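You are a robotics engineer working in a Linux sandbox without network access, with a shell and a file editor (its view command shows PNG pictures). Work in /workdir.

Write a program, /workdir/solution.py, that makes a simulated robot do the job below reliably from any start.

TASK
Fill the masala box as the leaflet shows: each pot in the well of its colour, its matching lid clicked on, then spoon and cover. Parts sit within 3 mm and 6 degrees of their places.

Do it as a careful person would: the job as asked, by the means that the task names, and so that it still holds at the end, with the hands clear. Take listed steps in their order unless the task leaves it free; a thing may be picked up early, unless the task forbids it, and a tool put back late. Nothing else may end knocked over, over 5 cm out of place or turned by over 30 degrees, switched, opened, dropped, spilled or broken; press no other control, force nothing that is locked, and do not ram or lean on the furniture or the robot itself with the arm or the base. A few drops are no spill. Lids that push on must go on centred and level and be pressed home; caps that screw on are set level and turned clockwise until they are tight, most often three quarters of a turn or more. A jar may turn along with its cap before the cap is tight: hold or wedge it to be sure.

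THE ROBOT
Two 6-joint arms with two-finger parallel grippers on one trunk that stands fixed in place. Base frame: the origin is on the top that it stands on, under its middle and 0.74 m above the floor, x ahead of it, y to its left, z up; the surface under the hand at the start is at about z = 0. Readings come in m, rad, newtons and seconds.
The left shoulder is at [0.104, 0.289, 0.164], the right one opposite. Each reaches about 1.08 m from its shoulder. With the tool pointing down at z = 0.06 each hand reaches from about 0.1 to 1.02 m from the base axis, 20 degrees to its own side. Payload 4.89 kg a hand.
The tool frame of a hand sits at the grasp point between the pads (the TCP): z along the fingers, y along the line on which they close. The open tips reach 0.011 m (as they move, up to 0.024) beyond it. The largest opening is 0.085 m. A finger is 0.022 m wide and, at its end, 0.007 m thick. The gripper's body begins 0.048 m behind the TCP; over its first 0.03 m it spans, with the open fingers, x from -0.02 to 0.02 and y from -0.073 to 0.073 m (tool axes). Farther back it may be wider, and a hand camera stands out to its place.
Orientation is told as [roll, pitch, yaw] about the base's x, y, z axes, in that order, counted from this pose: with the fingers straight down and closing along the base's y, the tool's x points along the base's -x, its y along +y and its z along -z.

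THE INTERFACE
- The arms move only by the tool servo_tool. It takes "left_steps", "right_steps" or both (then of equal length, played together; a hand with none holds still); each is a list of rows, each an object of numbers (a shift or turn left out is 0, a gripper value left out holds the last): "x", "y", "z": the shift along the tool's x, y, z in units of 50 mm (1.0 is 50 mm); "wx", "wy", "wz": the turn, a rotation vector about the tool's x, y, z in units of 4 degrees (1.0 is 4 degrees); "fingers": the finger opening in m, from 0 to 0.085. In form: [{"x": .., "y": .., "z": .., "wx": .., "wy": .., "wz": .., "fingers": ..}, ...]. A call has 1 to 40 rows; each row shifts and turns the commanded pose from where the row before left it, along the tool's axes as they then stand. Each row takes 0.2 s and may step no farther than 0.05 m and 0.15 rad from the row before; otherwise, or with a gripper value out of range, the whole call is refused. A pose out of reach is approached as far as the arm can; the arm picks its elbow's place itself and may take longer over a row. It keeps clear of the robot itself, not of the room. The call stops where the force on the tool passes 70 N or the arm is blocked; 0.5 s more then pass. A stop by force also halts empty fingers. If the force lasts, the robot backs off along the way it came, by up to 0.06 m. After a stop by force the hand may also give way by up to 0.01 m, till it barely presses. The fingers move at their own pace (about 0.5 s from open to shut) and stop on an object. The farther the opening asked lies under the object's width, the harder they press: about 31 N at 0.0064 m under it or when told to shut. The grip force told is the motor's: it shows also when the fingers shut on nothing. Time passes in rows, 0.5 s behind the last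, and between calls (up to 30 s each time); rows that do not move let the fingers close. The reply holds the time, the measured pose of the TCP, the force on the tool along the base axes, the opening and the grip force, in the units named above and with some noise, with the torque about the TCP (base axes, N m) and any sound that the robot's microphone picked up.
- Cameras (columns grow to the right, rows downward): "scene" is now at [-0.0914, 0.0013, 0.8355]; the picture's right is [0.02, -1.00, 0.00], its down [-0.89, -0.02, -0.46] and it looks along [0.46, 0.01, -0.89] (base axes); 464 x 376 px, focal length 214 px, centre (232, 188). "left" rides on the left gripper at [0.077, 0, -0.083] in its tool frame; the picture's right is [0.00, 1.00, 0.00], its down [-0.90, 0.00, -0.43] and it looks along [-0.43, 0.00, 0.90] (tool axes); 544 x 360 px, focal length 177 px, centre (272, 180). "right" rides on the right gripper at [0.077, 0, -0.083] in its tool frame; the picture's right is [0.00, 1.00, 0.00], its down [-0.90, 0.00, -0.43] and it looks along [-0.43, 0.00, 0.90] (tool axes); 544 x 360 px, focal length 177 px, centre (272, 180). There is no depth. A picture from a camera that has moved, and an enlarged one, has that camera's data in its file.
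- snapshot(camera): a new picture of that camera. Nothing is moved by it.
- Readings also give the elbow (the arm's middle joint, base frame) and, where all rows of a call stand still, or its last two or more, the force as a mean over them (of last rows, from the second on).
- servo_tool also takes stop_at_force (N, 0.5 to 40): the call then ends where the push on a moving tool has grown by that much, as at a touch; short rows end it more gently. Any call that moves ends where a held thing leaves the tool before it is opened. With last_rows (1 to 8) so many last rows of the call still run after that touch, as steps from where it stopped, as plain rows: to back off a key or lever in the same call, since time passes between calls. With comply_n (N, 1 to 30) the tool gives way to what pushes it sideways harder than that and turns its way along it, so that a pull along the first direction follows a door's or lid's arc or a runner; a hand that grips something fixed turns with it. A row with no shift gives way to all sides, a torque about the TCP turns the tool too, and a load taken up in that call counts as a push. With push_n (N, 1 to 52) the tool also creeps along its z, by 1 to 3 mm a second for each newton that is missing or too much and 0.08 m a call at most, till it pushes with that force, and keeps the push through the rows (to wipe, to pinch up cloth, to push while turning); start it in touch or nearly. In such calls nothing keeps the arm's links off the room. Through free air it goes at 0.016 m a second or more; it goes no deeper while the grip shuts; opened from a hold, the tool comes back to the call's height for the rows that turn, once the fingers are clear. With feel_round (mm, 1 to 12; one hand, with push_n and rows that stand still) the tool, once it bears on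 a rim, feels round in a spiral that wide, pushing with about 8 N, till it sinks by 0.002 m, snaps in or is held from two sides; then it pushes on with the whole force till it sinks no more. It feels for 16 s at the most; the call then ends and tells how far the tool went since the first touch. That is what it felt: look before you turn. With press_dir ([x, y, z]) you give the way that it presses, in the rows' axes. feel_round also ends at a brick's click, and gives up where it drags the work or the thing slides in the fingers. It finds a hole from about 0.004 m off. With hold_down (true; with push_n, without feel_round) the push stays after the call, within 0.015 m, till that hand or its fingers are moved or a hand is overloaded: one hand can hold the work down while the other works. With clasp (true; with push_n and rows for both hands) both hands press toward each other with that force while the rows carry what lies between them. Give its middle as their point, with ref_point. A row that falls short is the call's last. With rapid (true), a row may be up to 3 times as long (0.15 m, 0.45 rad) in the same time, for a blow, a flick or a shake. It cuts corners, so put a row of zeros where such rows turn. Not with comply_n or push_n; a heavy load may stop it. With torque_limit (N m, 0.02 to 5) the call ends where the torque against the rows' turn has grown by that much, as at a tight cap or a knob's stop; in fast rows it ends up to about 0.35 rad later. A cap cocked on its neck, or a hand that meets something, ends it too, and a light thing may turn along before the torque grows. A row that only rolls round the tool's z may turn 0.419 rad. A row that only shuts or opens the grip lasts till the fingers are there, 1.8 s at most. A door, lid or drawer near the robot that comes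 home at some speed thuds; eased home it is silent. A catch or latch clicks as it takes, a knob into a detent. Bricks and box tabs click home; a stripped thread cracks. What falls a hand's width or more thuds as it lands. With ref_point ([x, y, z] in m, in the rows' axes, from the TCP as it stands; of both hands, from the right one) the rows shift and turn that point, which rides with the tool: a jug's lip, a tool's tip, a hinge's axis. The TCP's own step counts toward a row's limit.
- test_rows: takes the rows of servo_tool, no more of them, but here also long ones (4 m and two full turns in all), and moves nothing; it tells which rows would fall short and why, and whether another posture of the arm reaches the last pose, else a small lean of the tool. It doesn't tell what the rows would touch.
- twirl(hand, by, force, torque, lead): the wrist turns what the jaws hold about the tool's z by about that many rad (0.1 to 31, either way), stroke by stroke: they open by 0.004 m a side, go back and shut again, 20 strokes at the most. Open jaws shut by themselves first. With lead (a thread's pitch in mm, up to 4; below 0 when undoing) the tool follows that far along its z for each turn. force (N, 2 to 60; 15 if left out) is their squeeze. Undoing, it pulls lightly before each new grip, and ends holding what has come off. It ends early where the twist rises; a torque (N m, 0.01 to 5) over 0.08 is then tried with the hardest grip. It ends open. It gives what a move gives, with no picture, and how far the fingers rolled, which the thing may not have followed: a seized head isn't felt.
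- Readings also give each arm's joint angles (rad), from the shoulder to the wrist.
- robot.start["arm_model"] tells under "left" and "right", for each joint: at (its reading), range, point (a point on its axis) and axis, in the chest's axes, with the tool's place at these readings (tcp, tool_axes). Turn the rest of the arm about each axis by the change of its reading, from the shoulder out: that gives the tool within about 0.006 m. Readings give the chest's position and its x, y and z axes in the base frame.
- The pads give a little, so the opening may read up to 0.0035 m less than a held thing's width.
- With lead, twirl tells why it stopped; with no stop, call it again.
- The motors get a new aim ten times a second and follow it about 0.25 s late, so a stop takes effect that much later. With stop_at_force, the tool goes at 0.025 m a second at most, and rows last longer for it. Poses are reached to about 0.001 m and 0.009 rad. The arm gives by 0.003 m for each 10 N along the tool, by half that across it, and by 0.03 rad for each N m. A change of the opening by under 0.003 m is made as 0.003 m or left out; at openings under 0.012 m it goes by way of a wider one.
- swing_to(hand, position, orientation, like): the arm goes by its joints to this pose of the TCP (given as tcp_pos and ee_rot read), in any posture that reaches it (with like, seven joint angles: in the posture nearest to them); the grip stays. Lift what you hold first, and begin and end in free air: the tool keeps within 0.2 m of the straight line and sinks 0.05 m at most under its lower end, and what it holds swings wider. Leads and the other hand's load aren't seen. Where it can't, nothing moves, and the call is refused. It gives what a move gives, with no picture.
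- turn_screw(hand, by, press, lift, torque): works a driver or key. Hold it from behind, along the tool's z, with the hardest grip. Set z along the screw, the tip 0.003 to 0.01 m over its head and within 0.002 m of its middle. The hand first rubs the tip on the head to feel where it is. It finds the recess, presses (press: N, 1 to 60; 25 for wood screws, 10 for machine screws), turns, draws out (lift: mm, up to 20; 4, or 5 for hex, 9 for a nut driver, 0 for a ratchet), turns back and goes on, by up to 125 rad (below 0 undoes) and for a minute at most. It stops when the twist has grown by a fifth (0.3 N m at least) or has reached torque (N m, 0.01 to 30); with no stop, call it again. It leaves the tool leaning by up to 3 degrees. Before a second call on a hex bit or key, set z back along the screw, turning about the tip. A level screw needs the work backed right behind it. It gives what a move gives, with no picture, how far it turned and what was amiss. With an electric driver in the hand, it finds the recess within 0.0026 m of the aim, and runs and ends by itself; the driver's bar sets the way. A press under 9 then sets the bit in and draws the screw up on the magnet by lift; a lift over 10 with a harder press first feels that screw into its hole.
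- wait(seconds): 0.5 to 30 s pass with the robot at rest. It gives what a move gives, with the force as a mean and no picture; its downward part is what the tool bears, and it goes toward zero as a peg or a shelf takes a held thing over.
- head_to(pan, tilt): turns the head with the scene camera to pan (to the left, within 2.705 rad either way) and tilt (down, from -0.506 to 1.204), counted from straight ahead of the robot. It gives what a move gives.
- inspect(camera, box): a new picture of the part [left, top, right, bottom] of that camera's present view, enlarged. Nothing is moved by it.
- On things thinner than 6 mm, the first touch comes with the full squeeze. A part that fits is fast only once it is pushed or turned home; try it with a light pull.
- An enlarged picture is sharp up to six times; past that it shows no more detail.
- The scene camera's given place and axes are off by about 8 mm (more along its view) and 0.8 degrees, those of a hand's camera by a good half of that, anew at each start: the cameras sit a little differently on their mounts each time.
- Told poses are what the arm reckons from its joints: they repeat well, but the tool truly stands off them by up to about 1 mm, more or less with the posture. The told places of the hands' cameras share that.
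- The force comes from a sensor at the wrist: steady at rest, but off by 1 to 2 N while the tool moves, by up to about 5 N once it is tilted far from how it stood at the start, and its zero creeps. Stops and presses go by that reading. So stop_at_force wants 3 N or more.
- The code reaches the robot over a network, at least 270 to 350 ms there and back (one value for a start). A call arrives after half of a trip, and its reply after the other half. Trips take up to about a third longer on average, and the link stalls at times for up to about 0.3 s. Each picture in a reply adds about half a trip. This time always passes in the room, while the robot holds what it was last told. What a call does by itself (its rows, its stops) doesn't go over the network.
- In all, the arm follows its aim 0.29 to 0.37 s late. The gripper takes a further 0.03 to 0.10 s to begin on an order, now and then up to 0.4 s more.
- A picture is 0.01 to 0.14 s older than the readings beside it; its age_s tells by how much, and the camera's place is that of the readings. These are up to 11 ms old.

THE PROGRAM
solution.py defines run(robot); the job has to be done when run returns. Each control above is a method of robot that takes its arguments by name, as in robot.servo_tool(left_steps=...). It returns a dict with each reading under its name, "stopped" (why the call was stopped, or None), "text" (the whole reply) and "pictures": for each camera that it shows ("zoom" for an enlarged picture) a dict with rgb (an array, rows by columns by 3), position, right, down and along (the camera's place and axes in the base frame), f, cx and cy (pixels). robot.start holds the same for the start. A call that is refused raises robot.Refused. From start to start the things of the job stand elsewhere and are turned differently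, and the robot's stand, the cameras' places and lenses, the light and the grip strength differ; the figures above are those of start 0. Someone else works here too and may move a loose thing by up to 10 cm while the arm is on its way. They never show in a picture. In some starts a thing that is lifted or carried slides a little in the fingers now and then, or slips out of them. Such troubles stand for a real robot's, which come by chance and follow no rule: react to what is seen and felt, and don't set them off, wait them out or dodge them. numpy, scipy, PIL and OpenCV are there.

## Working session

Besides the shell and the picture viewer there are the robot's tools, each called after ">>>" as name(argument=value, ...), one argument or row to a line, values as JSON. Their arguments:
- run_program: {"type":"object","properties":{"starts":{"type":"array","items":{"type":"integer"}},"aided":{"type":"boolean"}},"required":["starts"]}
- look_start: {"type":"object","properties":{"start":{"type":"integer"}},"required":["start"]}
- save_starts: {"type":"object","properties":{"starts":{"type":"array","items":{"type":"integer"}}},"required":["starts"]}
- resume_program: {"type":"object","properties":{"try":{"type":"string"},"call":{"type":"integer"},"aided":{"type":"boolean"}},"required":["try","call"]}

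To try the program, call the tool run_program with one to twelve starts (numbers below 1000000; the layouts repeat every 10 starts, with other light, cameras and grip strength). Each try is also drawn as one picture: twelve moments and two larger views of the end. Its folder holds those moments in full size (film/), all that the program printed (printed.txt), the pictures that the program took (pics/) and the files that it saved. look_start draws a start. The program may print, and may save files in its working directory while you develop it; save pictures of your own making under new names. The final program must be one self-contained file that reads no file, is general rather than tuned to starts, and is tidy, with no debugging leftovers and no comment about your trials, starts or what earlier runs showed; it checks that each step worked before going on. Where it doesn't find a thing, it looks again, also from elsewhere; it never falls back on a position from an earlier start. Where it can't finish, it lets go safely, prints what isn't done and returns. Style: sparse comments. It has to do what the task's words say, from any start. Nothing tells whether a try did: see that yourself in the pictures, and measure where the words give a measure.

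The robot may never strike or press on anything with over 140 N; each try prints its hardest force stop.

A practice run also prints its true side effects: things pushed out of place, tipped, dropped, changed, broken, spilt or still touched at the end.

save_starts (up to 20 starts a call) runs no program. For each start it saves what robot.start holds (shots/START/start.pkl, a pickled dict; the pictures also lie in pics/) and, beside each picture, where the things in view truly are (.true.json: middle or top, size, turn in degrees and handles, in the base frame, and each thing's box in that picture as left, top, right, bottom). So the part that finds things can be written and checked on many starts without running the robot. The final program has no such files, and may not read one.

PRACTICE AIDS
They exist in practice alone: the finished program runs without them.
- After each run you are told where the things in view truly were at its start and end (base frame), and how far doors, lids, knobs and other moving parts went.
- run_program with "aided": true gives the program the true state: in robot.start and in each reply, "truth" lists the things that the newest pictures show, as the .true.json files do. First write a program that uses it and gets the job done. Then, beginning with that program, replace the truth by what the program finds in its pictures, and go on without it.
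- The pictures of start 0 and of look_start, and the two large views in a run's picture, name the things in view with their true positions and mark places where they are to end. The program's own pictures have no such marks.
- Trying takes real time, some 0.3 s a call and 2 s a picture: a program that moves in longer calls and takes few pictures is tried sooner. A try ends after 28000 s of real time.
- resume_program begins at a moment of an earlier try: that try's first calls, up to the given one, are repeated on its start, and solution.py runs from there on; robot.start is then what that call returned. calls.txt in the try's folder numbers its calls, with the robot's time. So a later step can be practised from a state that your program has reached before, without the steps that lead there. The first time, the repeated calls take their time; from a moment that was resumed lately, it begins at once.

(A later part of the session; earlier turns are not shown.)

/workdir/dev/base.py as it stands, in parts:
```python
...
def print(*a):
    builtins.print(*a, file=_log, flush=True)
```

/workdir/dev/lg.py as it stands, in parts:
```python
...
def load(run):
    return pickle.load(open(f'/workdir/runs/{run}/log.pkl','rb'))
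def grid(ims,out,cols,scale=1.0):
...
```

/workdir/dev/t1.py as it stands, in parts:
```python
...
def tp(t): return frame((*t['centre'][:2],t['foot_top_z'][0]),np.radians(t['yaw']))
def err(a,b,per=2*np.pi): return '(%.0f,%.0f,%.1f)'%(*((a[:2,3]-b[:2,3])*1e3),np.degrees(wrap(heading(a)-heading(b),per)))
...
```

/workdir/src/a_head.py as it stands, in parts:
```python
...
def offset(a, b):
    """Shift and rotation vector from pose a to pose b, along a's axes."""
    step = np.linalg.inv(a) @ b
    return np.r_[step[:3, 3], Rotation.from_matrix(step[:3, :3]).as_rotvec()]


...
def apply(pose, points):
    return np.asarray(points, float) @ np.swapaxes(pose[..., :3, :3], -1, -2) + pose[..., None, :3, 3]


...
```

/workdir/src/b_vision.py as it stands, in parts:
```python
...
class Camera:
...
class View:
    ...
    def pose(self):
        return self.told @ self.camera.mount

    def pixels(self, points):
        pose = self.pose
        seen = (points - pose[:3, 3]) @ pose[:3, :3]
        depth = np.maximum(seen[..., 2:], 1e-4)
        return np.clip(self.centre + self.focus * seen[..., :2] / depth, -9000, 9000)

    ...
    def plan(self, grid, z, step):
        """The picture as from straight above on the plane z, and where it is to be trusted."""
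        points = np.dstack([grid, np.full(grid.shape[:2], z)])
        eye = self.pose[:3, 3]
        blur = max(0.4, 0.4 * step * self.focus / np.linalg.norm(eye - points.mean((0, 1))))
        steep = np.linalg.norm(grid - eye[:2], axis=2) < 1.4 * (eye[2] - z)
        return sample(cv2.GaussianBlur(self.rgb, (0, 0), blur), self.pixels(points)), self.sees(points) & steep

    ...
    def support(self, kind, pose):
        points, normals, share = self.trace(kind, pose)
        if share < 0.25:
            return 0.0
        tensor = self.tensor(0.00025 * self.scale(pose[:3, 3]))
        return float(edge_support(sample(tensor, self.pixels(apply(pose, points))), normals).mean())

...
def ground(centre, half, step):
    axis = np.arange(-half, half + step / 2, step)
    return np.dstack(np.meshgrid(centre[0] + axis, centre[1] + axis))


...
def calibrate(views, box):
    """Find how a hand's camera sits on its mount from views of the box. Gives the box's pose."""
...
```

```bash
cd /workdir; cat src/b_vision.py; cat dev/base.py; cat dev/lg.py; cat dev/t1.py
```

```text
def tint(rgb):
    level = np.log(np.asarray(rgb, np.float32) + 8)
    return np.stack([level.mean(-1), level[..., 0] - level[..., 1], level[..., 2] - level[..., 1]], -1)


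def tint_gap(a, b):
    return np.linalg.norm((np.asarray(a) - b) * (0.3, 1.0, 0.7), axis=-1)


def sample(image, pixels):
    flat = np.asarray(pixels, np.float32).reshape(-1, pixels.shape[-2], 2)
    values = [cv2.remap(image, part, None, cv2.INTER_LINEAR, borderMode=cv2.BORDER_REPLICATE)
              for part in np.split(flat, range(30000, len(flat), 30000))]
    return np.concatenate(values).reshape(pixels.shape[:-1] + image.shape[2:])


def edge_tensor(rgb, blur):
    level = cv2.GaussianBlur(np.log(rgb.astype(np.float32) + 40), (0, 0), blur) * 300 * blur
    down, right = np.gradient(level, axis=(0, 1))
    return np.dstack([(right * right).sum(2), (right * down).sum(2), (down * down).sum(2)])


def edge_across(tensor, normal):
    x, y = normal[..., 0], normal[..., 1]
    return np.sqrt(np.maximum(x * x * tensor[..., 0] + 2 * x * y * tensor[..., 1] + y * y * tensor[..., 2], 0))


def edge_support(tensor, normal):
    """From 0 to 1: how clearly there is an edge with this normal."""
    across = edge_across(tensor, normal)
    along = np.sqrt(np.maximum(tensor[..., 0] + tensor[..., 2] - across ** 2, 0))
    return np.maximum(across - along, 0) / (across + 8)


class Camera:
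    def __init__(self):
        self.mount = np.eye(4)
        self.wood = np.array(WOOD)


class View:
    def __init__(self, picture, camera):
        self.camera, self.rgb = camera, np.asarray(picture["rgb"], np.uint8)
        self.told = np.eye(4)
        axes = np.transpose([picture["right"], picture["down"], picture["along"]])
        self.told[:3, :3], self.told[:3, 3] = Rotation.from_matrix(axes).as_matrix(), picture["position"]
        self.focus, self.centre = picture["f"], np.array([picture["cx"], picture["cy"]]) - 0.5
        self.free = np.pad(np.ones(np.subtract(self.rgb.shape[:2], 8), np.float32), 4)
        self.tensors = {}

    @property
    def pose(self):
        return self.told @ self.camera.mount

    def pixels(self, points):
        pose = self.pose
        seen = (points - pose[:3, 3]) @ pose[:3, :3]
        depth = np.maximum(seen[..., 2:], 1e-4)
        return np.clip(self.centre + self.focus * seen[..., :2] / depth, -9000, 9000)

    def scale(self, point):
        """Pixels per metre at a point."""
        return self.focus / max((point - self.pose[:3, 3]) @ self.pose[:3, 2], 0.03)

    def hide(self, points):
        if ((points - self.pose[:3, 3]) @ self.pose[:3, 2]).min() > 0.005:
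            cv2.fillConvexPoly(self.free, cv2.convexHull(self.pixels(points).astype(np.int32)), 0)

    def sees(self, points):
        return sample(self.free, self.pixels(points)) > 0.99

    def tint_at(self, points):
        """The colour at these points, with highlights left out."""
        points = points[self.sees(points)]
        if len(points) < 6:
            return None
        tints = tint(sample(self.rgb, self.pixels(points)))
        return np.median(tints[tints[:, 0] <= np.percentile(tints[:, 0], 70)], axis=0) - self.camera.wood

    def tensor(self, blur):
        blur = round(max(blur, 0.8), 1)
        if blur not in self.tensors:
            self.tensors[blur] = edge_tensor(self.rgb, blur)
        return self.tensors[blur]

    def plan(self, grid, z, step):
        """The picture as from straight above on the plane z, and where it is to be trusted."""
        points = np.dstack([grid, np.full(grid.shape[:2], z)])
        eye = self.pose[:3, 3]
        blur = max(0.4, 0.4 * step * self.focus / np.linalg.norm(eye - points.mean((0, 1))))
        steep = np.linalg.norm(grid - eye[:2], axis=2) < 1.4 * (eye[2] - z)
        return sample(cv2.GaussianBlur(self.rgb, (0, 0), blur), self.pixels(points)), self.sees(points) & steep

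    def trace(self, kind, pose):
        """The points of a part's outline that are in sight, their normals in the picture, and their share."""
        curve = OUTLINES[kind](apply(np.linalg.inv(pose), self.pose[None, :3, 3])[0])
        seen = self.sees(apply(pose, curve[:, :3]))
        points, tangents = curve[seen, :3], curve[seen, 3:]
        along = self.pixels(apply(pose, points + 1e-4 * tangents)) - self.pixels(apply(pose, points))
        return points, along[:, ::-1] * (1, -1) / (np.linalg.norm(along, axis=1, keepdims=True) + 1e-9), seen.mean()

    def support(self, kind, pose):
        points, normals, share = self.trace(kind, pose)
        if share < 0.25:
            return 0.0
        tensor = self.tensor(0.00025 * self.scale(pose[:3, 3]))
        return float(edge_support(sample(tensor, self.pixels(apply(pose, points))), normals).mean())

    def match(self, kind, pose, reach):
        """The edges nearest to the outline: a function that gives a pose's misses in pixels."""
        points, normals, _ = self.trace(kind, pose)
        if len(points) < 12:
            return lambda other: np.zeros(1)
        start = self.pixels(apply(pose, points))
        width = max(1.5, reach * self.scale(pose[:3, 3]))
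        shifts = np.linspace(-width, width, 21)
        strength = edge_across(sample(self.tensor(width / 6), start[:, None] + shifts[:, None] * normals[:, None]),
                               normals[:, None])
        peak = (strength * np.exp(-0.5 * (shifts / width) ** 2))[:, 1:-1].argmax(1) + 1
        near = np.take_along_axis(strength, np.clip(peak[:, None] + np.arange(-2, 3), 0, 20), 1)
        weight = np.maximum(near - 0.7 * near.max(1, keepdims=True), 0) + 1e-9
        found = shifts[peak] + (weight @ np.arange(-2, 3)) / weight.sum(1) * (shifts[1] - shifts[0])
        trust = near[:, 2] ** 2 / (near[:, 2] ** 2 + 15 ** 2) * (np.abs(peak - 10) < 9)
        return lambda other: trust * (((self.pixels(apply(other, points)) - start) * normals).sum(1) - found)

    def refine(self, kind, pose, free, reaches):
        def moved(values):
            delta = np.zeros(6)
            delta[free] = values
            return pose @ twist(delta)
        for reach in reaches:
            misses, scale = self.match(kind, pose, reach), self.scale(pose[:3, 3])
            soft = max(0.4, 0.25 * reach * scale)
            pull = 0.1 * scale * np.array([1, 1, 1, 0.03, 0.03, 0.03])[free]
            pose = moved(least_squares(lambda v: np.r_[misses(moved(v)), v * pull], np.zeros(len(free)),
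                                       loss="cauchy", f_scale=soft, x_scale=1 / pull, max_nfev=12).x)
        return pose

    def fit(self, kind, pose, spans, step=0.001, loose=()):
        """Search round a pose along its own axes (x, y, z, roll, pitch, yaw). Gives the best pose and its support."""
        points, normals, share = self.trace(kind, pose)
        if share < 0.25:
            return pose, 0.0
        size = np.linalg.norm(points - points.mean(0), axis=1).mean()
        steps = np.r_[np.full(3, step), np.full(3, step / size)]
        counts = np.ceil(np.divide(spans, steps)).astype(int)
        nodes = np.array(list(itertools.product(*(range(-n, n + 1) for n in counts))))
        pivot = frame(points.mean(0) * UP)
        poses = pose @ pivot @ twist(nodes * steps) @ np.linalg.inv(pivot)
        tensor = self.tensor(0.5 * step * self.scale(pose[:3, 3]))
        thin = slice(None, None, 1 + len(points) // 160)
        scores = edge_support(sample(tensor, self.pixels(apply(poses, points[thin]))), normals[thin]).mean(1)
        free, results = sorted({*np.flatnonzero(spans), *loose}), []
        for _ in range(3):
            best = scores.argmax()
            result = self.refine(kind, poses[best], free, (1.5 * step, step, 0.0006))
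            results.append((result, self.support(kind, result)))
            scores[np.abs(nodes - nodes[best]).max(1) <= 2] = 0
        return max(results, key=lambda result: result[1])


def ground(centre, half, step):
    axis = np.arange(-half, half + step / 2, step)
    return np.dstack(np.meshgrid(centre[0] + axis, centre[1] + axis))


def peaks(scores, radius, count):
    scores = scores.copy()
    for _ in range(count):
        row, column = np.unravel_index(scores.argmax(), scores.shape)
        yield row, column, scores[row, column]
        cv2.circle(scores, (int(column), int(row)), int(radius), -1, -1)


def find_pattern(views, kind, centre, half, floor=0.0, count=1):
    """The likeliest poses of a part, by the pattern of its colour."""
    pattern, colour, height, size, step, period = PATTERNS[kind]
    grid = ground(centre, half, step)
    total, weight = np.zeros((2,) + grid.shape[:2], np.float32)
    for view in views:
        image, valid = view.plan(grid, floor + height, step)
        total += valid * np.exp(-0.5 * (tint_gap(tint(image) - view.camera.wood, colour) / 0.13) ** 2)
        weight += valid
    likeness, known = total / np.maximum(weight, 1), np.minimum(weight, 1)
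    local = ground((0, 0), step * round(size / step), step)
    yaws, maps = np.arange(0, period, np.radians(5)), []
    for yaw in yaws:
        means = []
        for mask in pattern(*np.moveaxis(local @ frame(yaw=yaw)[:2, :2], 2, 0)):
            kernel = mask.astype(np.float32) / mask.sum()
            within, share = (cv2.filter2D(m, -1, kernel, borderType=cv2.BORDER_CONSTANT) for m in (likeness, known))
            means.append(within / np.maximum(share, 0.7))
        maps.append(means[0] - means[1])
    maps = np.array(maps)
    return [frame((*grid[row, column], floor), yaws[maps[:, row, column].argmax()])
            for row, column, _ in peaks(maps.max(0), 0.4 * size / step, count)]


def find_rounds(views, kind, centre, half, floor, count):
    """The likeliest places of pots or lids, by their round edge in all the views."""
    radius, height = {"pot": (0.022, 0.044), "lid": (LID_RADIUS, 0.011)}[kind]
    step = 0.0015
    grid = ground(centre, half, step)
    total, weight = np.zeros((2,) + grid.shape[:2], np.float32)
    for view in views:
        image, valid = view.plan(grid, floor + height, step)
        tensor = edge_tensor(image, 1.0)
        support, share = np.zeros_like(total), np.zeros_like(total)
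        for angle in np.arange(12) * np.pi / 12:
            normal = np.array([np.cos(angle), np.sin(angle)], np.float32)
            edges = edge_support(tensor, normal) * valid
            for shift in (normal, -normal):
                by = np.round(shift[::-1] * radius / step).astype(int)
                support += np.roll(edges, by, (0, 1)) / 24
                share += np.roll(valid, by, (0, 1)) / 24
        total += support * (share > 0.7)
        weight += share * (share > 0.7)
    return [frame((*grid[row, column], floor)) for row, column, _ in peaks(total / (weight + 0.25), 0.02 / step, count)]


def face(kind, pose):
    """Points on the coloured top of a pot or lid."""
    z = {"pot": 0.041, "lid": LID_HEIGHT}[kind]
    return apply(pose, np.vstack([ring(radius, z, 12)[:, :3] for radius in (0.004, 0.009, 0.013)]))


def wood_tint(view, box):
    spots = [(x, y, BLOCK_TOP) for x in (-0.096, -0.033, 0.033, 0.096) for y in (0.085, 0.07, 0.055, 0.02, 0.004, -0.012)]
    return view.tint_at(apply(box, spots))


def calibrate(views, box):
    """Find how a hand's camera sits on its mount from views of the box. Gives the box's pose."""
    camera = views[0].camera
    poses = [view.fit("box", box, (0.014, 0.014, 0, 0, 0, 0.04), 0.002, (2, 3, 4))[0] for view in views]
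    prior = np.array([0.2, 0.2, 0.2, 0.1, 0.1, 0.1]) * 1000
    state = np.r_[offset(np.eye(4), camera.mount), box[:2, 3], heading(box)]

    def unpack(values):
        camera.mount = twist(values[:6])
        return frame((*values[6:8], 0), values[8])

    for reach, soft in ((0.001, 10.0), (0.0015, 0.5), (0.0008, 0.4)):
        matches = [view.match("box", pose, reach) for view, pose in zip(views, poses)]

        def misses(values):
            pose = unpack(values)
            return np.concatenate([match(pose) for match in matches] + [values[:6] * prior])

        state = least_squares(misses, state, loss="soft_l1", f_scale=soft, x_scale=1e-3).x
        poses = [unpack(state)] * len(views)
    return poses[0]

import pickle
import numpy as np
from scipy.spatial.transform import Rotation as Rot

DOWN = np.diag([-1.0, 1.0, -1.0])

def down(yaw):
    return Rot.from_euler("z", yaw).as_matrix() @ DOWN

class Bot:
    def __init__(s, robot):
        s.r = robot; s.last = robot.start; s.n = 0; s.log = []
    def call(s, name, **k):
        s.last = {**s.last, **getattr(s.r, name)(**k)}; s.n += 1
        return s.last
    def pose(s, h):
        return np.array(s.last[h + "_tcp_pos"]), Rot.from_euler("xyz", s.last[h + "_ee_rot"]).as_matrix() @ DOWN
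    def rows(s, h, way, step=0.04, turn=0.13, fingers=None):
        p, R = s.pose(h); out = []
        for q, Q in way:
            q = np.array(q, float)
            w = Rot.from_matrix(R.T @ Q).as_rotvec()
            n = max(1, int(np.ceil(max(np.linalg.norm(q - p) / step, np.linalg.norm(w) / turn))))
            d = (q - p) / n
            for i in range(n):
                t = R.T @ d / 0.05; a = np.degrees(w / n) / 4
                row = dict(x=t[0], y=t[1], z=t[2], wx=a[0], wy=a[1], wz=a[2])
                if fingers is not None: row["fingers"] = fingers
                out.append({k: float(v) for k, v in row.items()})
                R = R @ Rot.from_rotvec(w / n).as_matrix()
            p = q
        return out
    def move(s, h, *way, step=0.04, turn=0.13, fingers=None, **k):
        rows = s.rows(h, way, step, turn, fingers)
        for i in range(0, len(rows), 40):
            r = s.call("servo_tool", **{h + "_steps": rows[i:i + 40]}, **k)
            if r["stopped"]: break
        p, R = s.pose(h)
        print(s.n, "move", h, np.round(way[-1][0], 4), "err mm", np.round((p - way[-1][0]) * 1e3, 1), "rot", np.round(Rot.from_matrix(R @ way[-1][1].T).as_rotvec(), 3), "F", r[h + "_wrist_force"], "gap", r[h + "_finger_gap"], r[h + "_grasp_force"], "stopped", r["stopped"], "t", r["time_s"])
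        return r
    def grip(s, h, w, n=1):
        r = s.call("servo_tool", **{h + "_steps": [{"fingers": w}] * n})
        print(s.n, "grip", w, r[h + "_finger_gap"], r[h + "_grasp_force"], r[h + "_wrist_force"], r["stopped"], r["time_s"])
        return r
    def snap(s, cam, box=None, tag=""):
        r = s.call("snapshot", camera=cam) if box is None else s.call("inspect", camera=cam, box=[int(round(b)) for b in box])
        pic = r["pictures"][cam if box is None else "zoom"]
        s.log.append(dict(cam=cam, box=box, tag=tag, pic=pic, n=s.n, read={k: v for k, v in r.items() if k not in ("pictures", "text")}))
        return pic
    def zoom(s, cam, P, size, tag="", ref=None):
        if ref is None:
            p, R = s.pose(cam)
            c = R @ np.array([0.077, 0, -0.083]) + p
            ax = np.array([R @ v for v in ([0, 1, 0], [-0.902, 0, -0.431], [-0.431, 0, 0.902])]); f, cx, cy, W, H = 177.4, 272, 180, 544, 360
        else:
            c = ref["position"]; ax = np.array([ref["right"], ref["down"], ref["along"]]); f, cx, cy = ref["f"], ref["cx"], ref["cy"]; H, W = ref["rgb"].shape[:2]
        v = ax @ (np.array(P) - c)
        u = np.array([cx, cy]) + f * v[:2] / v[2]; hh = f * size / 2 / v[2]; hw = hh * W / H
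        return s.snap(cam, [max(0, u[0] - hw), max(0, u[1] - hh), min(W, u[0] + hw), min(H, u[1] + hh)], tag)
    def truth(s):
        return {t["name"]: t for t in s.last.get("truth", [])}
    def save(s):
        pickle.dump(s.log, open("log.pkl", "wb"))
    def yaw(s, h):
        q = s.last[h + "_joint angles"]
        rough = (q[6] - q[0]) * (1 if h == "left" else -1)
        y = s.last[h + "_ee_rot"][2]
        return y + 2 * np.pi * np.round((rough - y) / (2 * np.pi))
    def go(s, h, P, yaw, fingers=None, **k):
        p, R = s.pose(h); y0 = s.yaw(h); P = np.array(P, float)
        F = np.array([0.06, 0.42 if h == "left" else -0.42])
        a, c = p[:2] - F, P[:2] - F
        r0, r1, a0, a1 = np.hypot(*a), np.hypot(*c), np.arctan2(a[1], a[0]), np.arctan2(c[1], c[0])
        L = np.linalg.norm([r1 - r0, max(r0, r1) * (a1 - a0), P[2] - p[2]])
        n = max(1, int(np.ceil(max(L / 0.04, abs(yaw - y0) / 0.13))))
        way = []
        for t in np.arange(1, n + 1) / n:
            r, an = r0 + (r1 - r0) * t, a0 + (a1 - a0) * t
            way.append(([F[0] + r * np.cos(an), F[1] + r * np.sin(an), p[2] + (P[2] - p[2]) * t], down(y0 + (yaw - y0) * t)))
        return s.move(h, *way, step=0.049, turn=0.149, fingers=fingers, **k)
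    def test(s, h, way):
        p, R = s.pose(h); rows = []
        for q, Q in way:
            t = R.T @ (np.array(q) - p) / 0.05; a = np.degrees(Rot.from_matrix(R.T @ Q).as_rotvec()) / 4
            rows.append({k: float(v) for k, v in dict(x=t[0], y=t[1], z=t[2], wx=a[0], wy=a[1], wz=a[2]).items()})
            p, R = np.array(q), Q
        return s.r.test_rows(**{h + "_steps": rows})

def lean(yaw, tilt):
    return down(yaw) @ Rot.from_euler("y", tilt).as_matrix()

import builtins
_log = open("dev.txt", "w")
def print(*a):
    builtins.print(*a, file=_log, flush=True)
import pickle, numpy as np
from PIL import Image
def load(run):
    return pickle.load(open(f'/workdir/runs/{run}/log.pkl','rb'))
def grid(ims,out,cols,scale=1.0):
    ims=[Image.fromarray(np.asarray(i).astype('uint8')) for i in ims]
    w=int(max(i.width for i in ims)*scale);h=int(max(i.height for i in ims)*scale)
    rows=(len(ims)+cols-1)//cols
    W=Image.new('RGB',(w*cols,h*rows))
    for k,i in enumerate(ims):
        W.paste(i.resize((int(i.width*scale),int(i.height*scale)),Image.LANCZOS),(w*(k%cols),h*(k//cols)))
    W.save('/workdir/v/'+out)
import sys,time
from lg import *
exec(open('../src/a_head.py').read()+open('../src/b_vision.py').read())
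np.set_printoptions(precision=1,suppress=True,linewidth=200)
def tp(t): return frame((*t['centre'][:2],t['foot_top_z'][0]),np.radians(t['yaw']))
def err(a,b,per=2*np.pi): return '(%.0f,%.0f,%.1f)'%(*((a[:2,3]-b[:2,3])*1e3),np.degrees(wrap(heading(a)-heading(b),per)))
if __name__=='__main__':
  for s in range(20):
    d=pickle.load(open(f'../shots/{s}/start.pkl','rb')); T=load(f'006_start{s%10}')[-1]
    v=View(d['pictures']['scene'],Camera()); t=time.time()
    b=find_pattern([v],'box',(0.3,0),0.45)[0]; b2,q=v.fit('box',b,(0.006,0.006,0,0,0,0.06),0.003); w=wood_tint(v,b2); v.camera.wood+=w
    c=find_pattern([v],'cover',(0.3,-0.3),0.4)[0]; tr=find_pattern([v],'tray',(0.3,0.3),0.4)[0]
    k=np.array(T['black spice lid']['centre'])
    print(s,'box',err(b,tp(T['masala box base'])),err(b2,tp(T['masala box base'])),'%.2f'%q,w.round(2),'cover',err(c,tp(T['masala box cover']),np.pi/2),'tray',err(tr,frame(k),np.pi),'%.1fs'%(time.time()-t))
```

View /workdir/start0/pics/000_scene.png

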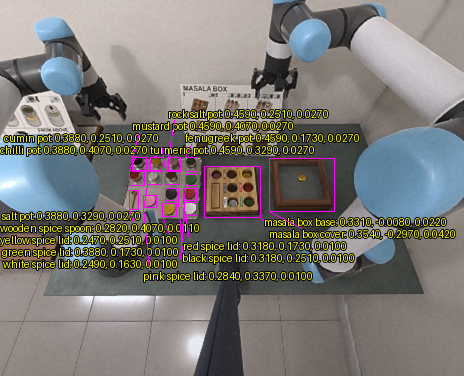

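```bash
cd /workdir; ls runs runs/007_start0 v | head -120; cat dev/e5.py; python3 -c "
import sys; sys.path.insert(0,'dev')
from lg import *
T=load('006_start0')[-1]
for k,t in T.items(): print(k,{a:b for a,b in t.items() if a not in ('name',)})
" | cut -c1-330
```

```text
runs:
002_start1
003_start0
004_start0
005_start0
006_start0
006_start1
006_start2
006_start3
006_start4
006_start5
006_start6
006_start7
006_start8
006_start9
007_start0
008_start0
009_start0

runs/007_start0:
calls.txt
film
film.png
log.pkl
pics
printed.txt
solution.py

v:
a.png
b.png
scenes.png

def run(robot):
    b = Bot(robot)
    rng = np.random.default_rng(0)
    p, R = b.pose("left")
    def step(rows):
        nonlocal p, R
        r = b.call("servo_tool", left_steps=[dict(zip(["x", "y", "z", "wx", "wy", "wz"], map(float, np.r_[t / 0.05, np.degrees(w) / 4]))) for t, w in rows])
        for t, w in rows:
            p = p + R @ t; R = R @ Rot.from_rotvec(w).as_matrix()
        q, Q = b.pose("left")
        print(np.round(sum(t for t, w in rows) * 1e3, 1), np.round((q - p) * 1e3, 1), np.round(Rot.from_matrix(Q @ R.T).as_rotvec() * 1e3), "q", np.round(q * 1e3, 1), r["left_ee_rot"])
    for k in range(10):
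        step([(rng.uniform(-0.01, 0.01, 3), rng.uniform(-0.03, 0.03, 3)) for i in range(3)])
    for k in range(8):
        step([(np.array([0.0003, 0, 0]), np.zeros(3))])
    for k in range(6):
        step([(np.zeros(3), np.array([0, 0, 0.003]))])
    for k in range(6):
        step([(np.array([0, 0, 0.003 * (-1) ** k]), np.zeros(3))] * 5)
masala box base {'centre': [0.331, -0.008, 0.022], 'size': [0.226, 0.226, 0.043], 'yaw': -178.0, 'tilt': 0, 'foot_top_z': [0.0, 0.043]}
turmeric pot {'centre': [0.459, 0.329, 0.027], 'size': [0.046, 0.046, 0.046], 'yaw': -90.0, 'tilt': 0, 'foot_top_z': [0.004, 0.05]}
chilli pot {'centre': [0.388, 0.407, 0.027], 'size': [0.046, 0.046, 0.046], 'yaw': -90.0, 'tilt': 0, 'foot_top_z': [0.004, 0.05]}
fenugreek pot {'centre': [0.459, 0.173, 0.027], 'size': [0.046, 0.046, 0.046], 'yaw': -90.0, 'tilt': 0, 'foot_top_z': [0.004, 0.05]}
cumin pot {'centre': [0.388, 0.251, 0.027], 'size': [0.046, 0.046, 0.046], 'yaw': -90.0, 'tilt': 0, 'foot_top_z': [0.004, 0.05]}
mustard pot {'centre': [0.459, 0.407, 0.027], 'size': [0.046, 0.046, 0.046], 'yaw': -90.0, 'tilt': 0, 'foot_top_z': [0.004, 0.05]}
salt pot {'centre': [0.388, 0.329, 0.027], 'size': [0.046, 0.046, 0.046], 'yaw': -90.0, 'tilt': 0, 'foot_top_z': [0.004, 0.05]}
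rock salt pot {'centre': [0.459, 0.251, 0.027], 'size': [0.046, 0.046, 0.046], 'yaw': -90.0, 'tilt': 0, 'foot_top_z': [0.004, 0.05]}
wooden spice spoon {'centre': [0.282, 0.407, 0.011], 'size': [0.1, 0.024, 0.014], 'yaw': 0.0, 'tilt': 0, 'foot_top_z': [0.004, 0.018]}
masala box cover {'centre': [0.354, -0.297, 0.042], 'size': [0.226, 0.226, 0.083], 'yaw': -90.0, 'tilt': 0, 'foot_top_z': [0.0, 0.083]}
yellow spice lid {'centre': [0.247, 0.251, 0.01], 'size': [0.053, 0.053, 0.012], 'yaw': 90.0, 'tilt': 0, 'foot_top_z': [0.004, 0.016]}
red spice lid {'centre': [0.318, 0.173, 0.01], 'size': [0.053, 0.053, 0.012], 'yaw': 90.0, 'tilt': 0, 'foot_top_z': [0.004, 0.016]}
green spice lid {'centre': [0.388, 0.173, 0.01], 'size': [0.053, 0.053, 0.012], 'yaw': 90.0, 'tilt': 0, 'foot_top_z': [0.004, 0.016]}
black spice lid {'centre': [0.318, 0.251, 0.01], 'size': [0.053, 0.053, 0.012], 'yaw': 90.0, 'tilt': 0, 'foot_top_z': [0.004, 0.016]}
white spice lid {'centre': [0.249, 0.163, 0.01], 'size': [0.053, 0.053, 0.012], 'yaw': -84.0, 'tilt': 0, 'foot_top_z': [0.004, 0.016]}
pink spice lid {'centre': [0.284, 0.337, 0.01], 'size': [0.053, 0.053, 0.012], 'yaw': -117.0, 'tilt': 0, 'foot_top_z': [0.004, 0.016]}
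brown spice lid {'centre': [0.141, 0.294, 0.006], 'size': [0.053, 0.053, 0.012], 'yaw': 97.0, 'tilt': 0, 'foot_top_z': [0.0, 0.012]}
```

```bash
cd /workdir/dev; python3 -c "
from lg import *
L=load('007_start0')
for i,e in enumerate(L[:-1]): print(i,e['cam'],e['tag'],end=' | ')
idx={}
for i,e in enumerate(L[:-1]): idx.setdefault(e['tag'],[]).append(i)
sel=[idx['box'][0],idx['boxz'][0],idx['tray'][0],idx['pot'][0],idx['lid'][0],idx['spoon'][0],idx['cover'][0],idx['knob'][0],idx['slot'][0]]
grid([L[i]['pic']['rgb'] for i in sel],'a.png',3,1.0)
"
```

```text
0 left box | 1 left boxz | 2 left slot | 3 left box | 4 left boxz | 5 left slot | 6 left box | 7 left boxz | 8 left slot | 9 left box | 10 left boxz | 11 left slot | 12 left tray | 13 left pot | 14 left lid | 15 left spoon | 16 left pot | 17 left lid | 18 left spoon | 19 left spoon | 20 left fing0.085 | 21 left fing0.053 | 22 left fing0.030 | 23 left fing0.000 | 24 right cover | 25 right knob | 26 right cover | 27 right knob | 28 right cover | 29 right knob | 30 right cover | 31 right knob | 
```

View /workdir/v/a.png

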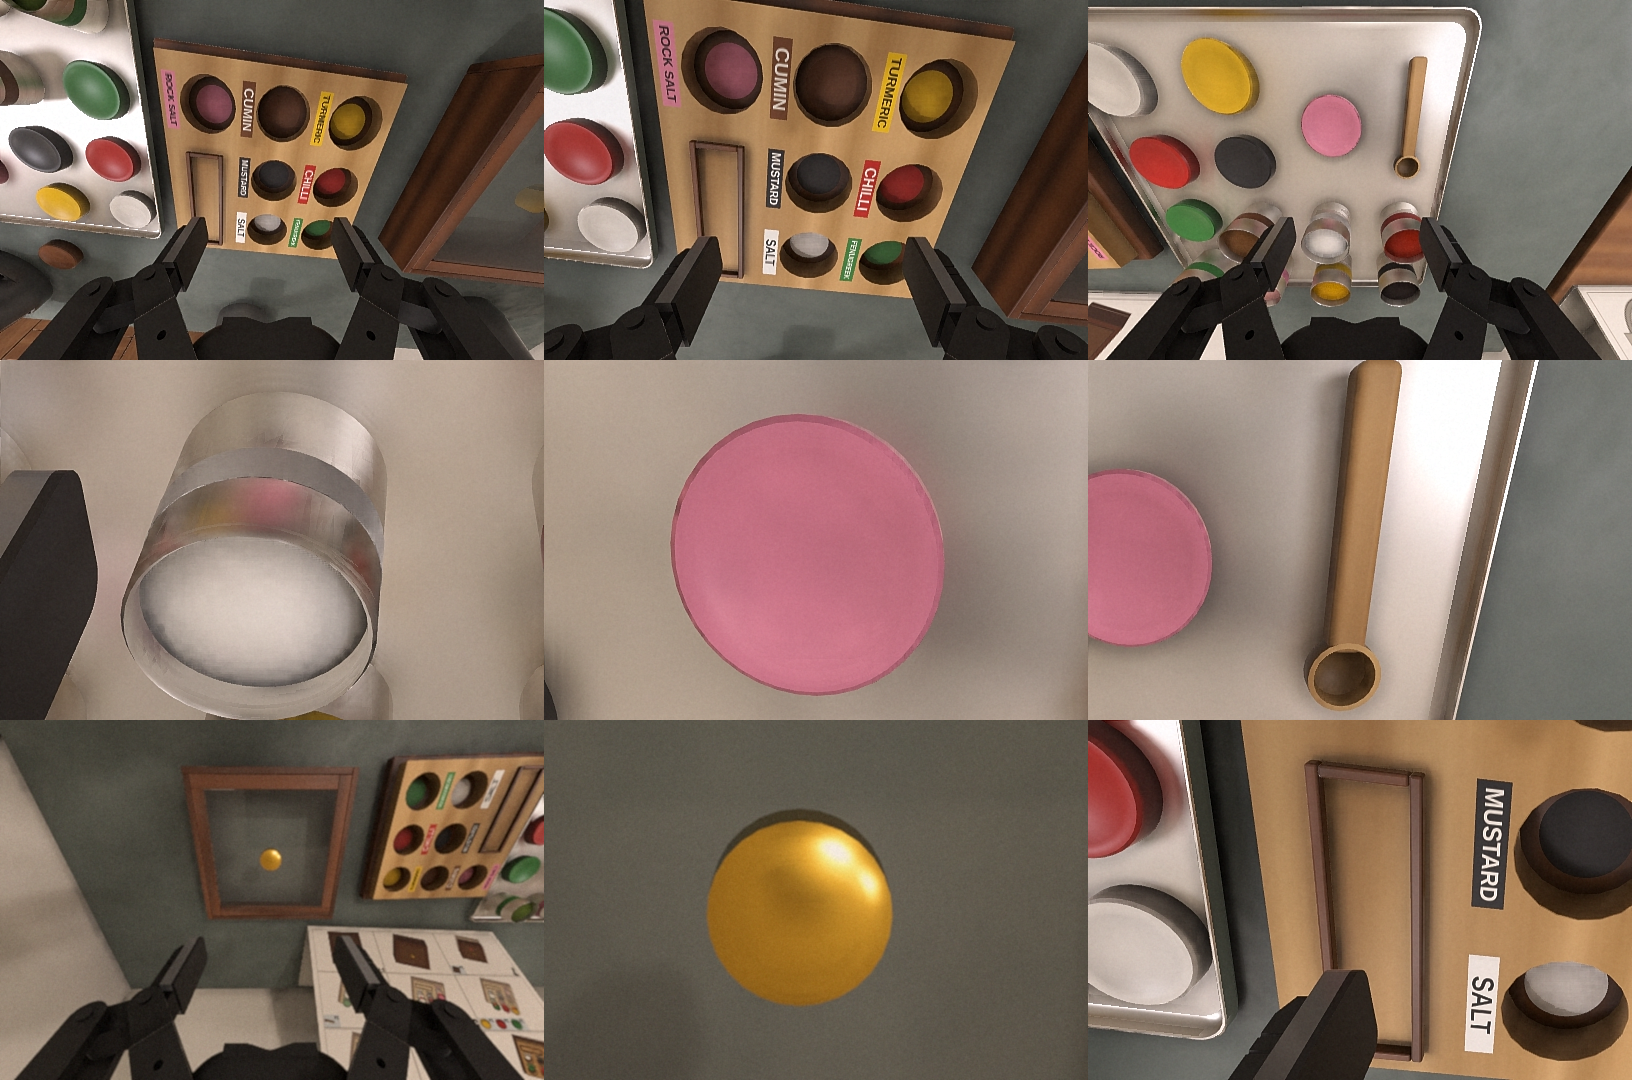

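```bash
cd /workdir/dev; python3 -c "
import pickle
d=pickle.load(open('../shots/0/start.pkl','rb'))
print(d.keys())
print(d['arm_model']['left'])
d=pickle.load(open('../shots/13/start.pkl','rb'))
print(d['chest position'], d['chest axes'], d['arm_model']['right'])
"; cat m2.py | head -60; cat ../runs/007_start0/calls.txt | head -8 | cut -c1-300
```

```text
dict_keys(['stopped', 'text', 'time_s', 'left_tcp_pos', 'left_ee_rot', 'left_wrist_force', 'left_moment', 'left_finger_gap', 'left_grasp_force', 'left_joint angles', 'left_elbow', 'right_tcp_pos', 'right_ee_rot', 'right_wrist_force', 'right_moment', 'right_finger_gap', 'right_grasp_force', 'right_joint angles', 'right_elbow', 'chest position', 'chest axes', 'head pan, tilt', 'pictures', 'arm_model'])
{'at': [-0.3283, -0.14573, 0.0, 1.91585, 1.76976, 1.5708, -0.3283], 'range': [[-2.96706, 2.96706], [-1.65806, 1.95477], [0.0, 0.0], [0.03491, 2.86234], [-1.15192, 4.76475], [-2.96706, 2.96706], [-3.05433, 3.05433]], 'point': [[0.06, 0.42, 0.0], [0.1045, 0.2894, 0.0], [0.1045, 0.2894, 0.0], [0.0038, 0.3935, 0.4205], [0.3675, 0.5174, 0.3429], [0.4085, 0.3972, 0.3429], [0.5031, 0.4294, 0.2429]], 'axis': [[0.0, 0.0, -1.0], [-0.3225, 0.9466, 0.0], [0.0, 0.0, 0.0], [-0.3225, 0.9466, 0.0], [0.3225, -0.9466, 0.0], [0.9466, 0.3225, -0.0003], [0.0003, 0.0001, 1.0]], 'slides': [False, False, False, False, False, False, False], 'tcp': [0.5031, 0.4294, 0.1009], 'tool_axes': [[-1.0, -0.0001, 0.0003], [-0.0001, 1.0, -0.0001], [-0.0003, -0.0001, -1.0]]}
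[-0.0001, -0.0001, 0.164] [[1.0, 0.0, 0.0], [0.0, 1.0, 0.0], [0.0, 0.0, 1.0]] {'at': [0.60266, 0.25028, 0.0, 1.44251, 1.69367, 1.57097, 0.60196], 'range': [[-2.96706, 2.96706], [-1.65806, 1.95477], [0.0, 0.0], [0.03491, 2.86234], [-1.15192, 4.76475], [-2.96706, 2.96706], [-3.05433, 3.05433]], 'point': [[0.06, -0.42, 0.0], [-0.0182, -0.3063, 0.0], [-0.0182, -0.3063, 0.0], [0.1427, -0.3546, 0.4118], [0.4633, -0.1341, 0.3641], [0.3913, -0.0294, 0.3641], [0.4738, 0.0273, 0.2642]], 'axis': [[0.0, 0.0, 1.0], [-0.5668, 0.8239, 0.0], [0.0, 0.0, 0.0], [-0.5668, 0.8239, 0.0], [0.5668, -0.8239, 0.0], [-0.8239, -0.5668, -0.0008], [0.0008, 0.0003, -1.0]], 'slides': [False, False, False, False, False, False, False], 'tcp': [0.4739, 0.0273, 0.1221], 'tool_axes': [[-1.0, -0.0006, -0.0008], [-0.0006, 1.0, 0.0003], [0.0008, 0.0003, -1.0]]}
from lg import *; from met import *; from m1 import model, wood
def calib(pics,pose):
    V=[View(p) for p in pics]; I=[wood(v) for v in V]; g=[0.066,0.066,0.004,0.0238,0.103,0.038]
    x=np.r_[np.zeros(6),pose]; P,N=model(g)
    for reach in (0.007,0.004,0.002,0.001,0.001):
        E=[edges(v.set(x[:6]),place(P,x[6:9]),place(N,[0,0,x[8]]),reach,im,-1,6) for v,im in zip(V,I)]
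        def res(z):
            return np.concatenate([((v.set(z[:6]).px(place(P,z[6:9]))-q)*n).sum(1)[ok] for v,(q,n,ok) in zip(V,E)]+[np.full(20,(z[8]-pose[2])*20)])
        x=least_squares(res,x,loss='cauchy',f_scale=max(0.3,reach*300),x_scale=1e-3).x
    return x
def gridim(im,xr,yr,res,step=0.005):
    im=im.copy()
    for k in np.arange(np.ceil(xr[0]/step),xr[1]/step):
        p=int(round((k*step-xr[0])/res)); im[:,p:p+1]=(im[:,p:p+1]*0.5+np.array((255,0,0) if k==0 else (0,255,255) if k%2==0 else (0,90,255))*0.5)
    for k in np.arange(np.ceil(yr[0]/step),yr[1]/step):
        p=int(round((yr[1]-k*step)/res)); im[p:p+1]=(im[p:p+1]*0.5+np.array((255,0,0) if k==0 else (0,255,255) if k%2==0 else (0,90,255))*0.5)
    return im
L=load('007_start0'); T=L[-1]; L=L[:-1]; B=T['masala box base']; pose=[*B['centre'][:2],np.radians(B['yaw'])]
g=lambda t:[e['pic'] for e in L if e['tag']==t]
x=calib(g('box')+g('boxz'),pose); m=x[:6]
L6=load('006_start0')[:-1]; mr=calib([e['pic'] for e in L6 if e['tag']=='box' and e['cam']=='right'],pose)[:6]
if __name__=='__main__':
    print(x,mr)
    ims=[]
    for p in g('slot')[1:3]:
        xr,yr=(-0.035,0.105),(-0.09,-0.035); ims.append(gridim(View(p,m).rect(x[6:],0.043,xr,yr,0.00016),xr,yr,0.00016))
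    for p in g('spoon')[:2]:
        for z in (0.018,0.012):
            xr,yr=(-0.07,0.07),(-0.025,0.025); ims.append(gridim(View(p,m).rect([0.282,0.407,0],z,xr,yr,0.00016),xr,yr,0.00016))
    grid(ims,'a.png',2)
1 2.2 s servo_tool
2 8.0 s servo_tool
3 8.4 s snapshot
4 8.9 s inspect
5 9.5 s inspect
6 13.2 s servo_tool
7 13.6 s snapshot
8 14.2 s inspect
```

```bash
cd /workdir/dev; cat > t2.py <<'E'
from t1 import *
import t1
# calibrate on 007, view the tray as plan views at several heights
L=load('007_start0'); T=L[-1]; L=L[:-1]
cam=Camera(); V=[View(e['pic'],cam) for e in L if e['tag'] in('boxz','box')]
t=time.time(); b=calibrate(V[1::2],tp(T['masala box base'])); print(time.time()-t, offset(np.eye(4),cam.mount)*1e3, err(b,tp(T['masala box base'])),[round(v.support('box',b),2) for v in V])
L6=load('006_start0')[:-1]
W=[View(e['pic'],cam) for e in L6+L if e['tag']=='tray']
ims=[]
for v in W:
    g=ground((0.345,0.285),0.2,0.00075)
    im,_=v.plan(g,0.012,0.00075); im=im.copy()
    for k in np.arange(0.15,0.55,0.05):
        p=int(round((k-0.145)/0.00075)); im[:,p]=im[:,p]//2+np.array([0,127,127],np.uint8)
    for k in np.arange(0.1,0.48,0.05):
        p=int(round((k-0.085)/0.00075)); im[p]=im[p]//2+np.array([0,127,127],np.uint8)
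    ims.append(im); print(v.pose[:3,3]*1e3)
grid(ims,'a.png',3)
E
python3 t2.py
```

```text
0.3852567672729492 [ 1.6 -1.9 -4.   5.   1.  -0.9] (0,-1,-0.5) [0.77, 0.76, 0.73, 0.73, 0.75, 0.75, 0.85, 0.85]
[272.7 291.1 304.3]
[355.3 369.6 303.9]
[259.2 360.2 174.6]
```

View /workdir/v/a.png

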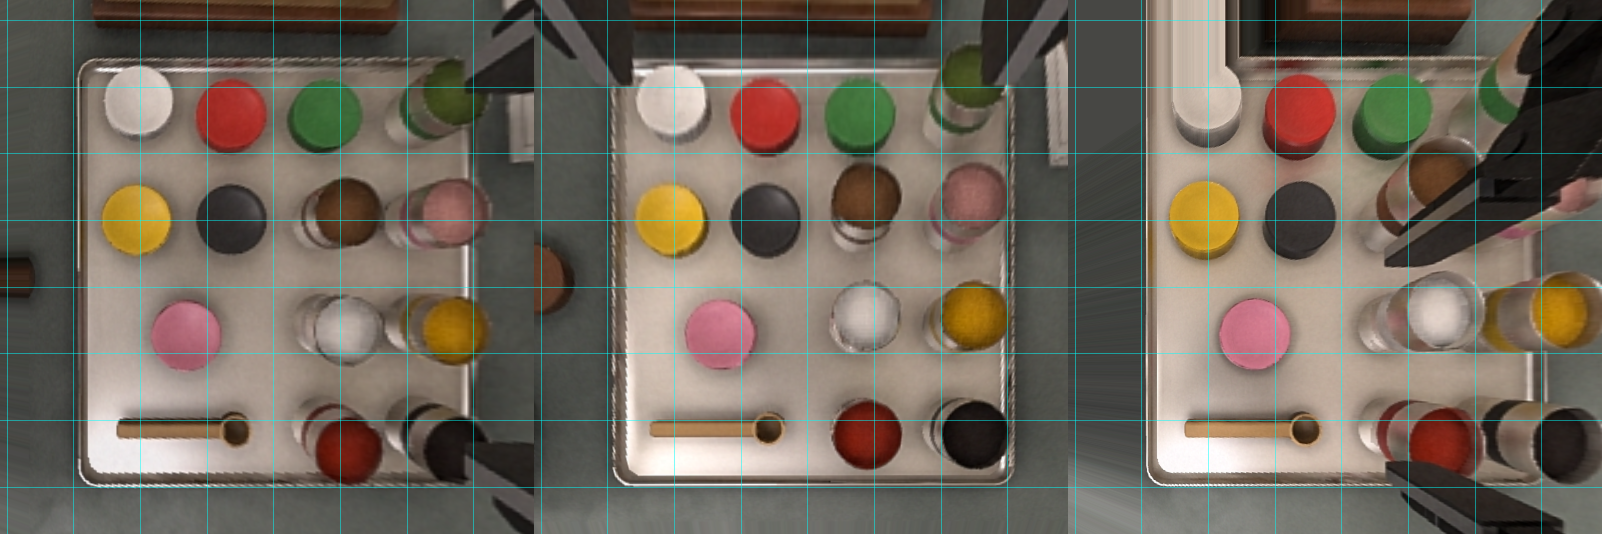

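```bash
cd /workdir/dev; cat > t3.py <<'E'
from t1 import *
L=load('007_start0'); T=L[-1]; L=L[:-1]
cam=Camera(); V=[View(e['pic'],cam) for e in L if e['tag'] in('boxz',)]
b=calibrate(V,tp(T['masala box base']))
def tip_reach(gap): return np.interp(gap,(0,.014,.03,.046,.053,.063,.085),(.024,.0242,.0234,.0216,.0204,.018,.0108))
def hand_boxes(gap):
    y,z=gap/2,-tip_reach(gap)
    half=[((-0.011,y,z),(0.011,y+0.0075,z+0.019)),((-0.011,y,z+0.019),(0.011,y+0.014,z+0.038)),((-0.02,y-0.002,z+0.038),(0.02,y+0.03,0.06))]
    return [(np.array(a),np.array(b)) for a,b in half]+[(np.multiply(a,(1,-1,1)),np.multiply(b,(1,-1,1))) for a,b in half]+[(np.array((-0.03,-0.045,0.055)),np.array((0.03,0.045,0.09)))]
ims=[]
for e,gap in zip([e for e in L if e['tag'].startswith('fing')],(.085,.053,.03,0)):
    v=View(e['pic'],cam)
    # hand pose from the told camera pose
    M=np.eye(4); M[:3,:3]=np.transpose([[0,1,0],[0.902,0,0.431],[0.431,0,-0.902]]); M[:3,3]=(-0.077,0,0.083)
    H=v.told@np.linalg.inv(M)
    im=cv2.resize((255*(v.rgb/255.)**0.5).astype(np.uint8),None,fx=1.5,fy=1.5)
    for a,b in hand_boxes(gap):
        P=apply(H,list(itertools.product(*zip(a,b))))
        cv2.polylines(im,[cv2.convexHull(((v.pixels(P)+.5)*1.5).astype(np.int32))],True,(0,255,0),1)
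    ims.append(im[200:])
print(e['box'])
grid(ims,'a.png',2)
E
python3 t3.py
```

```text
[182, 190, 362, 310]
```

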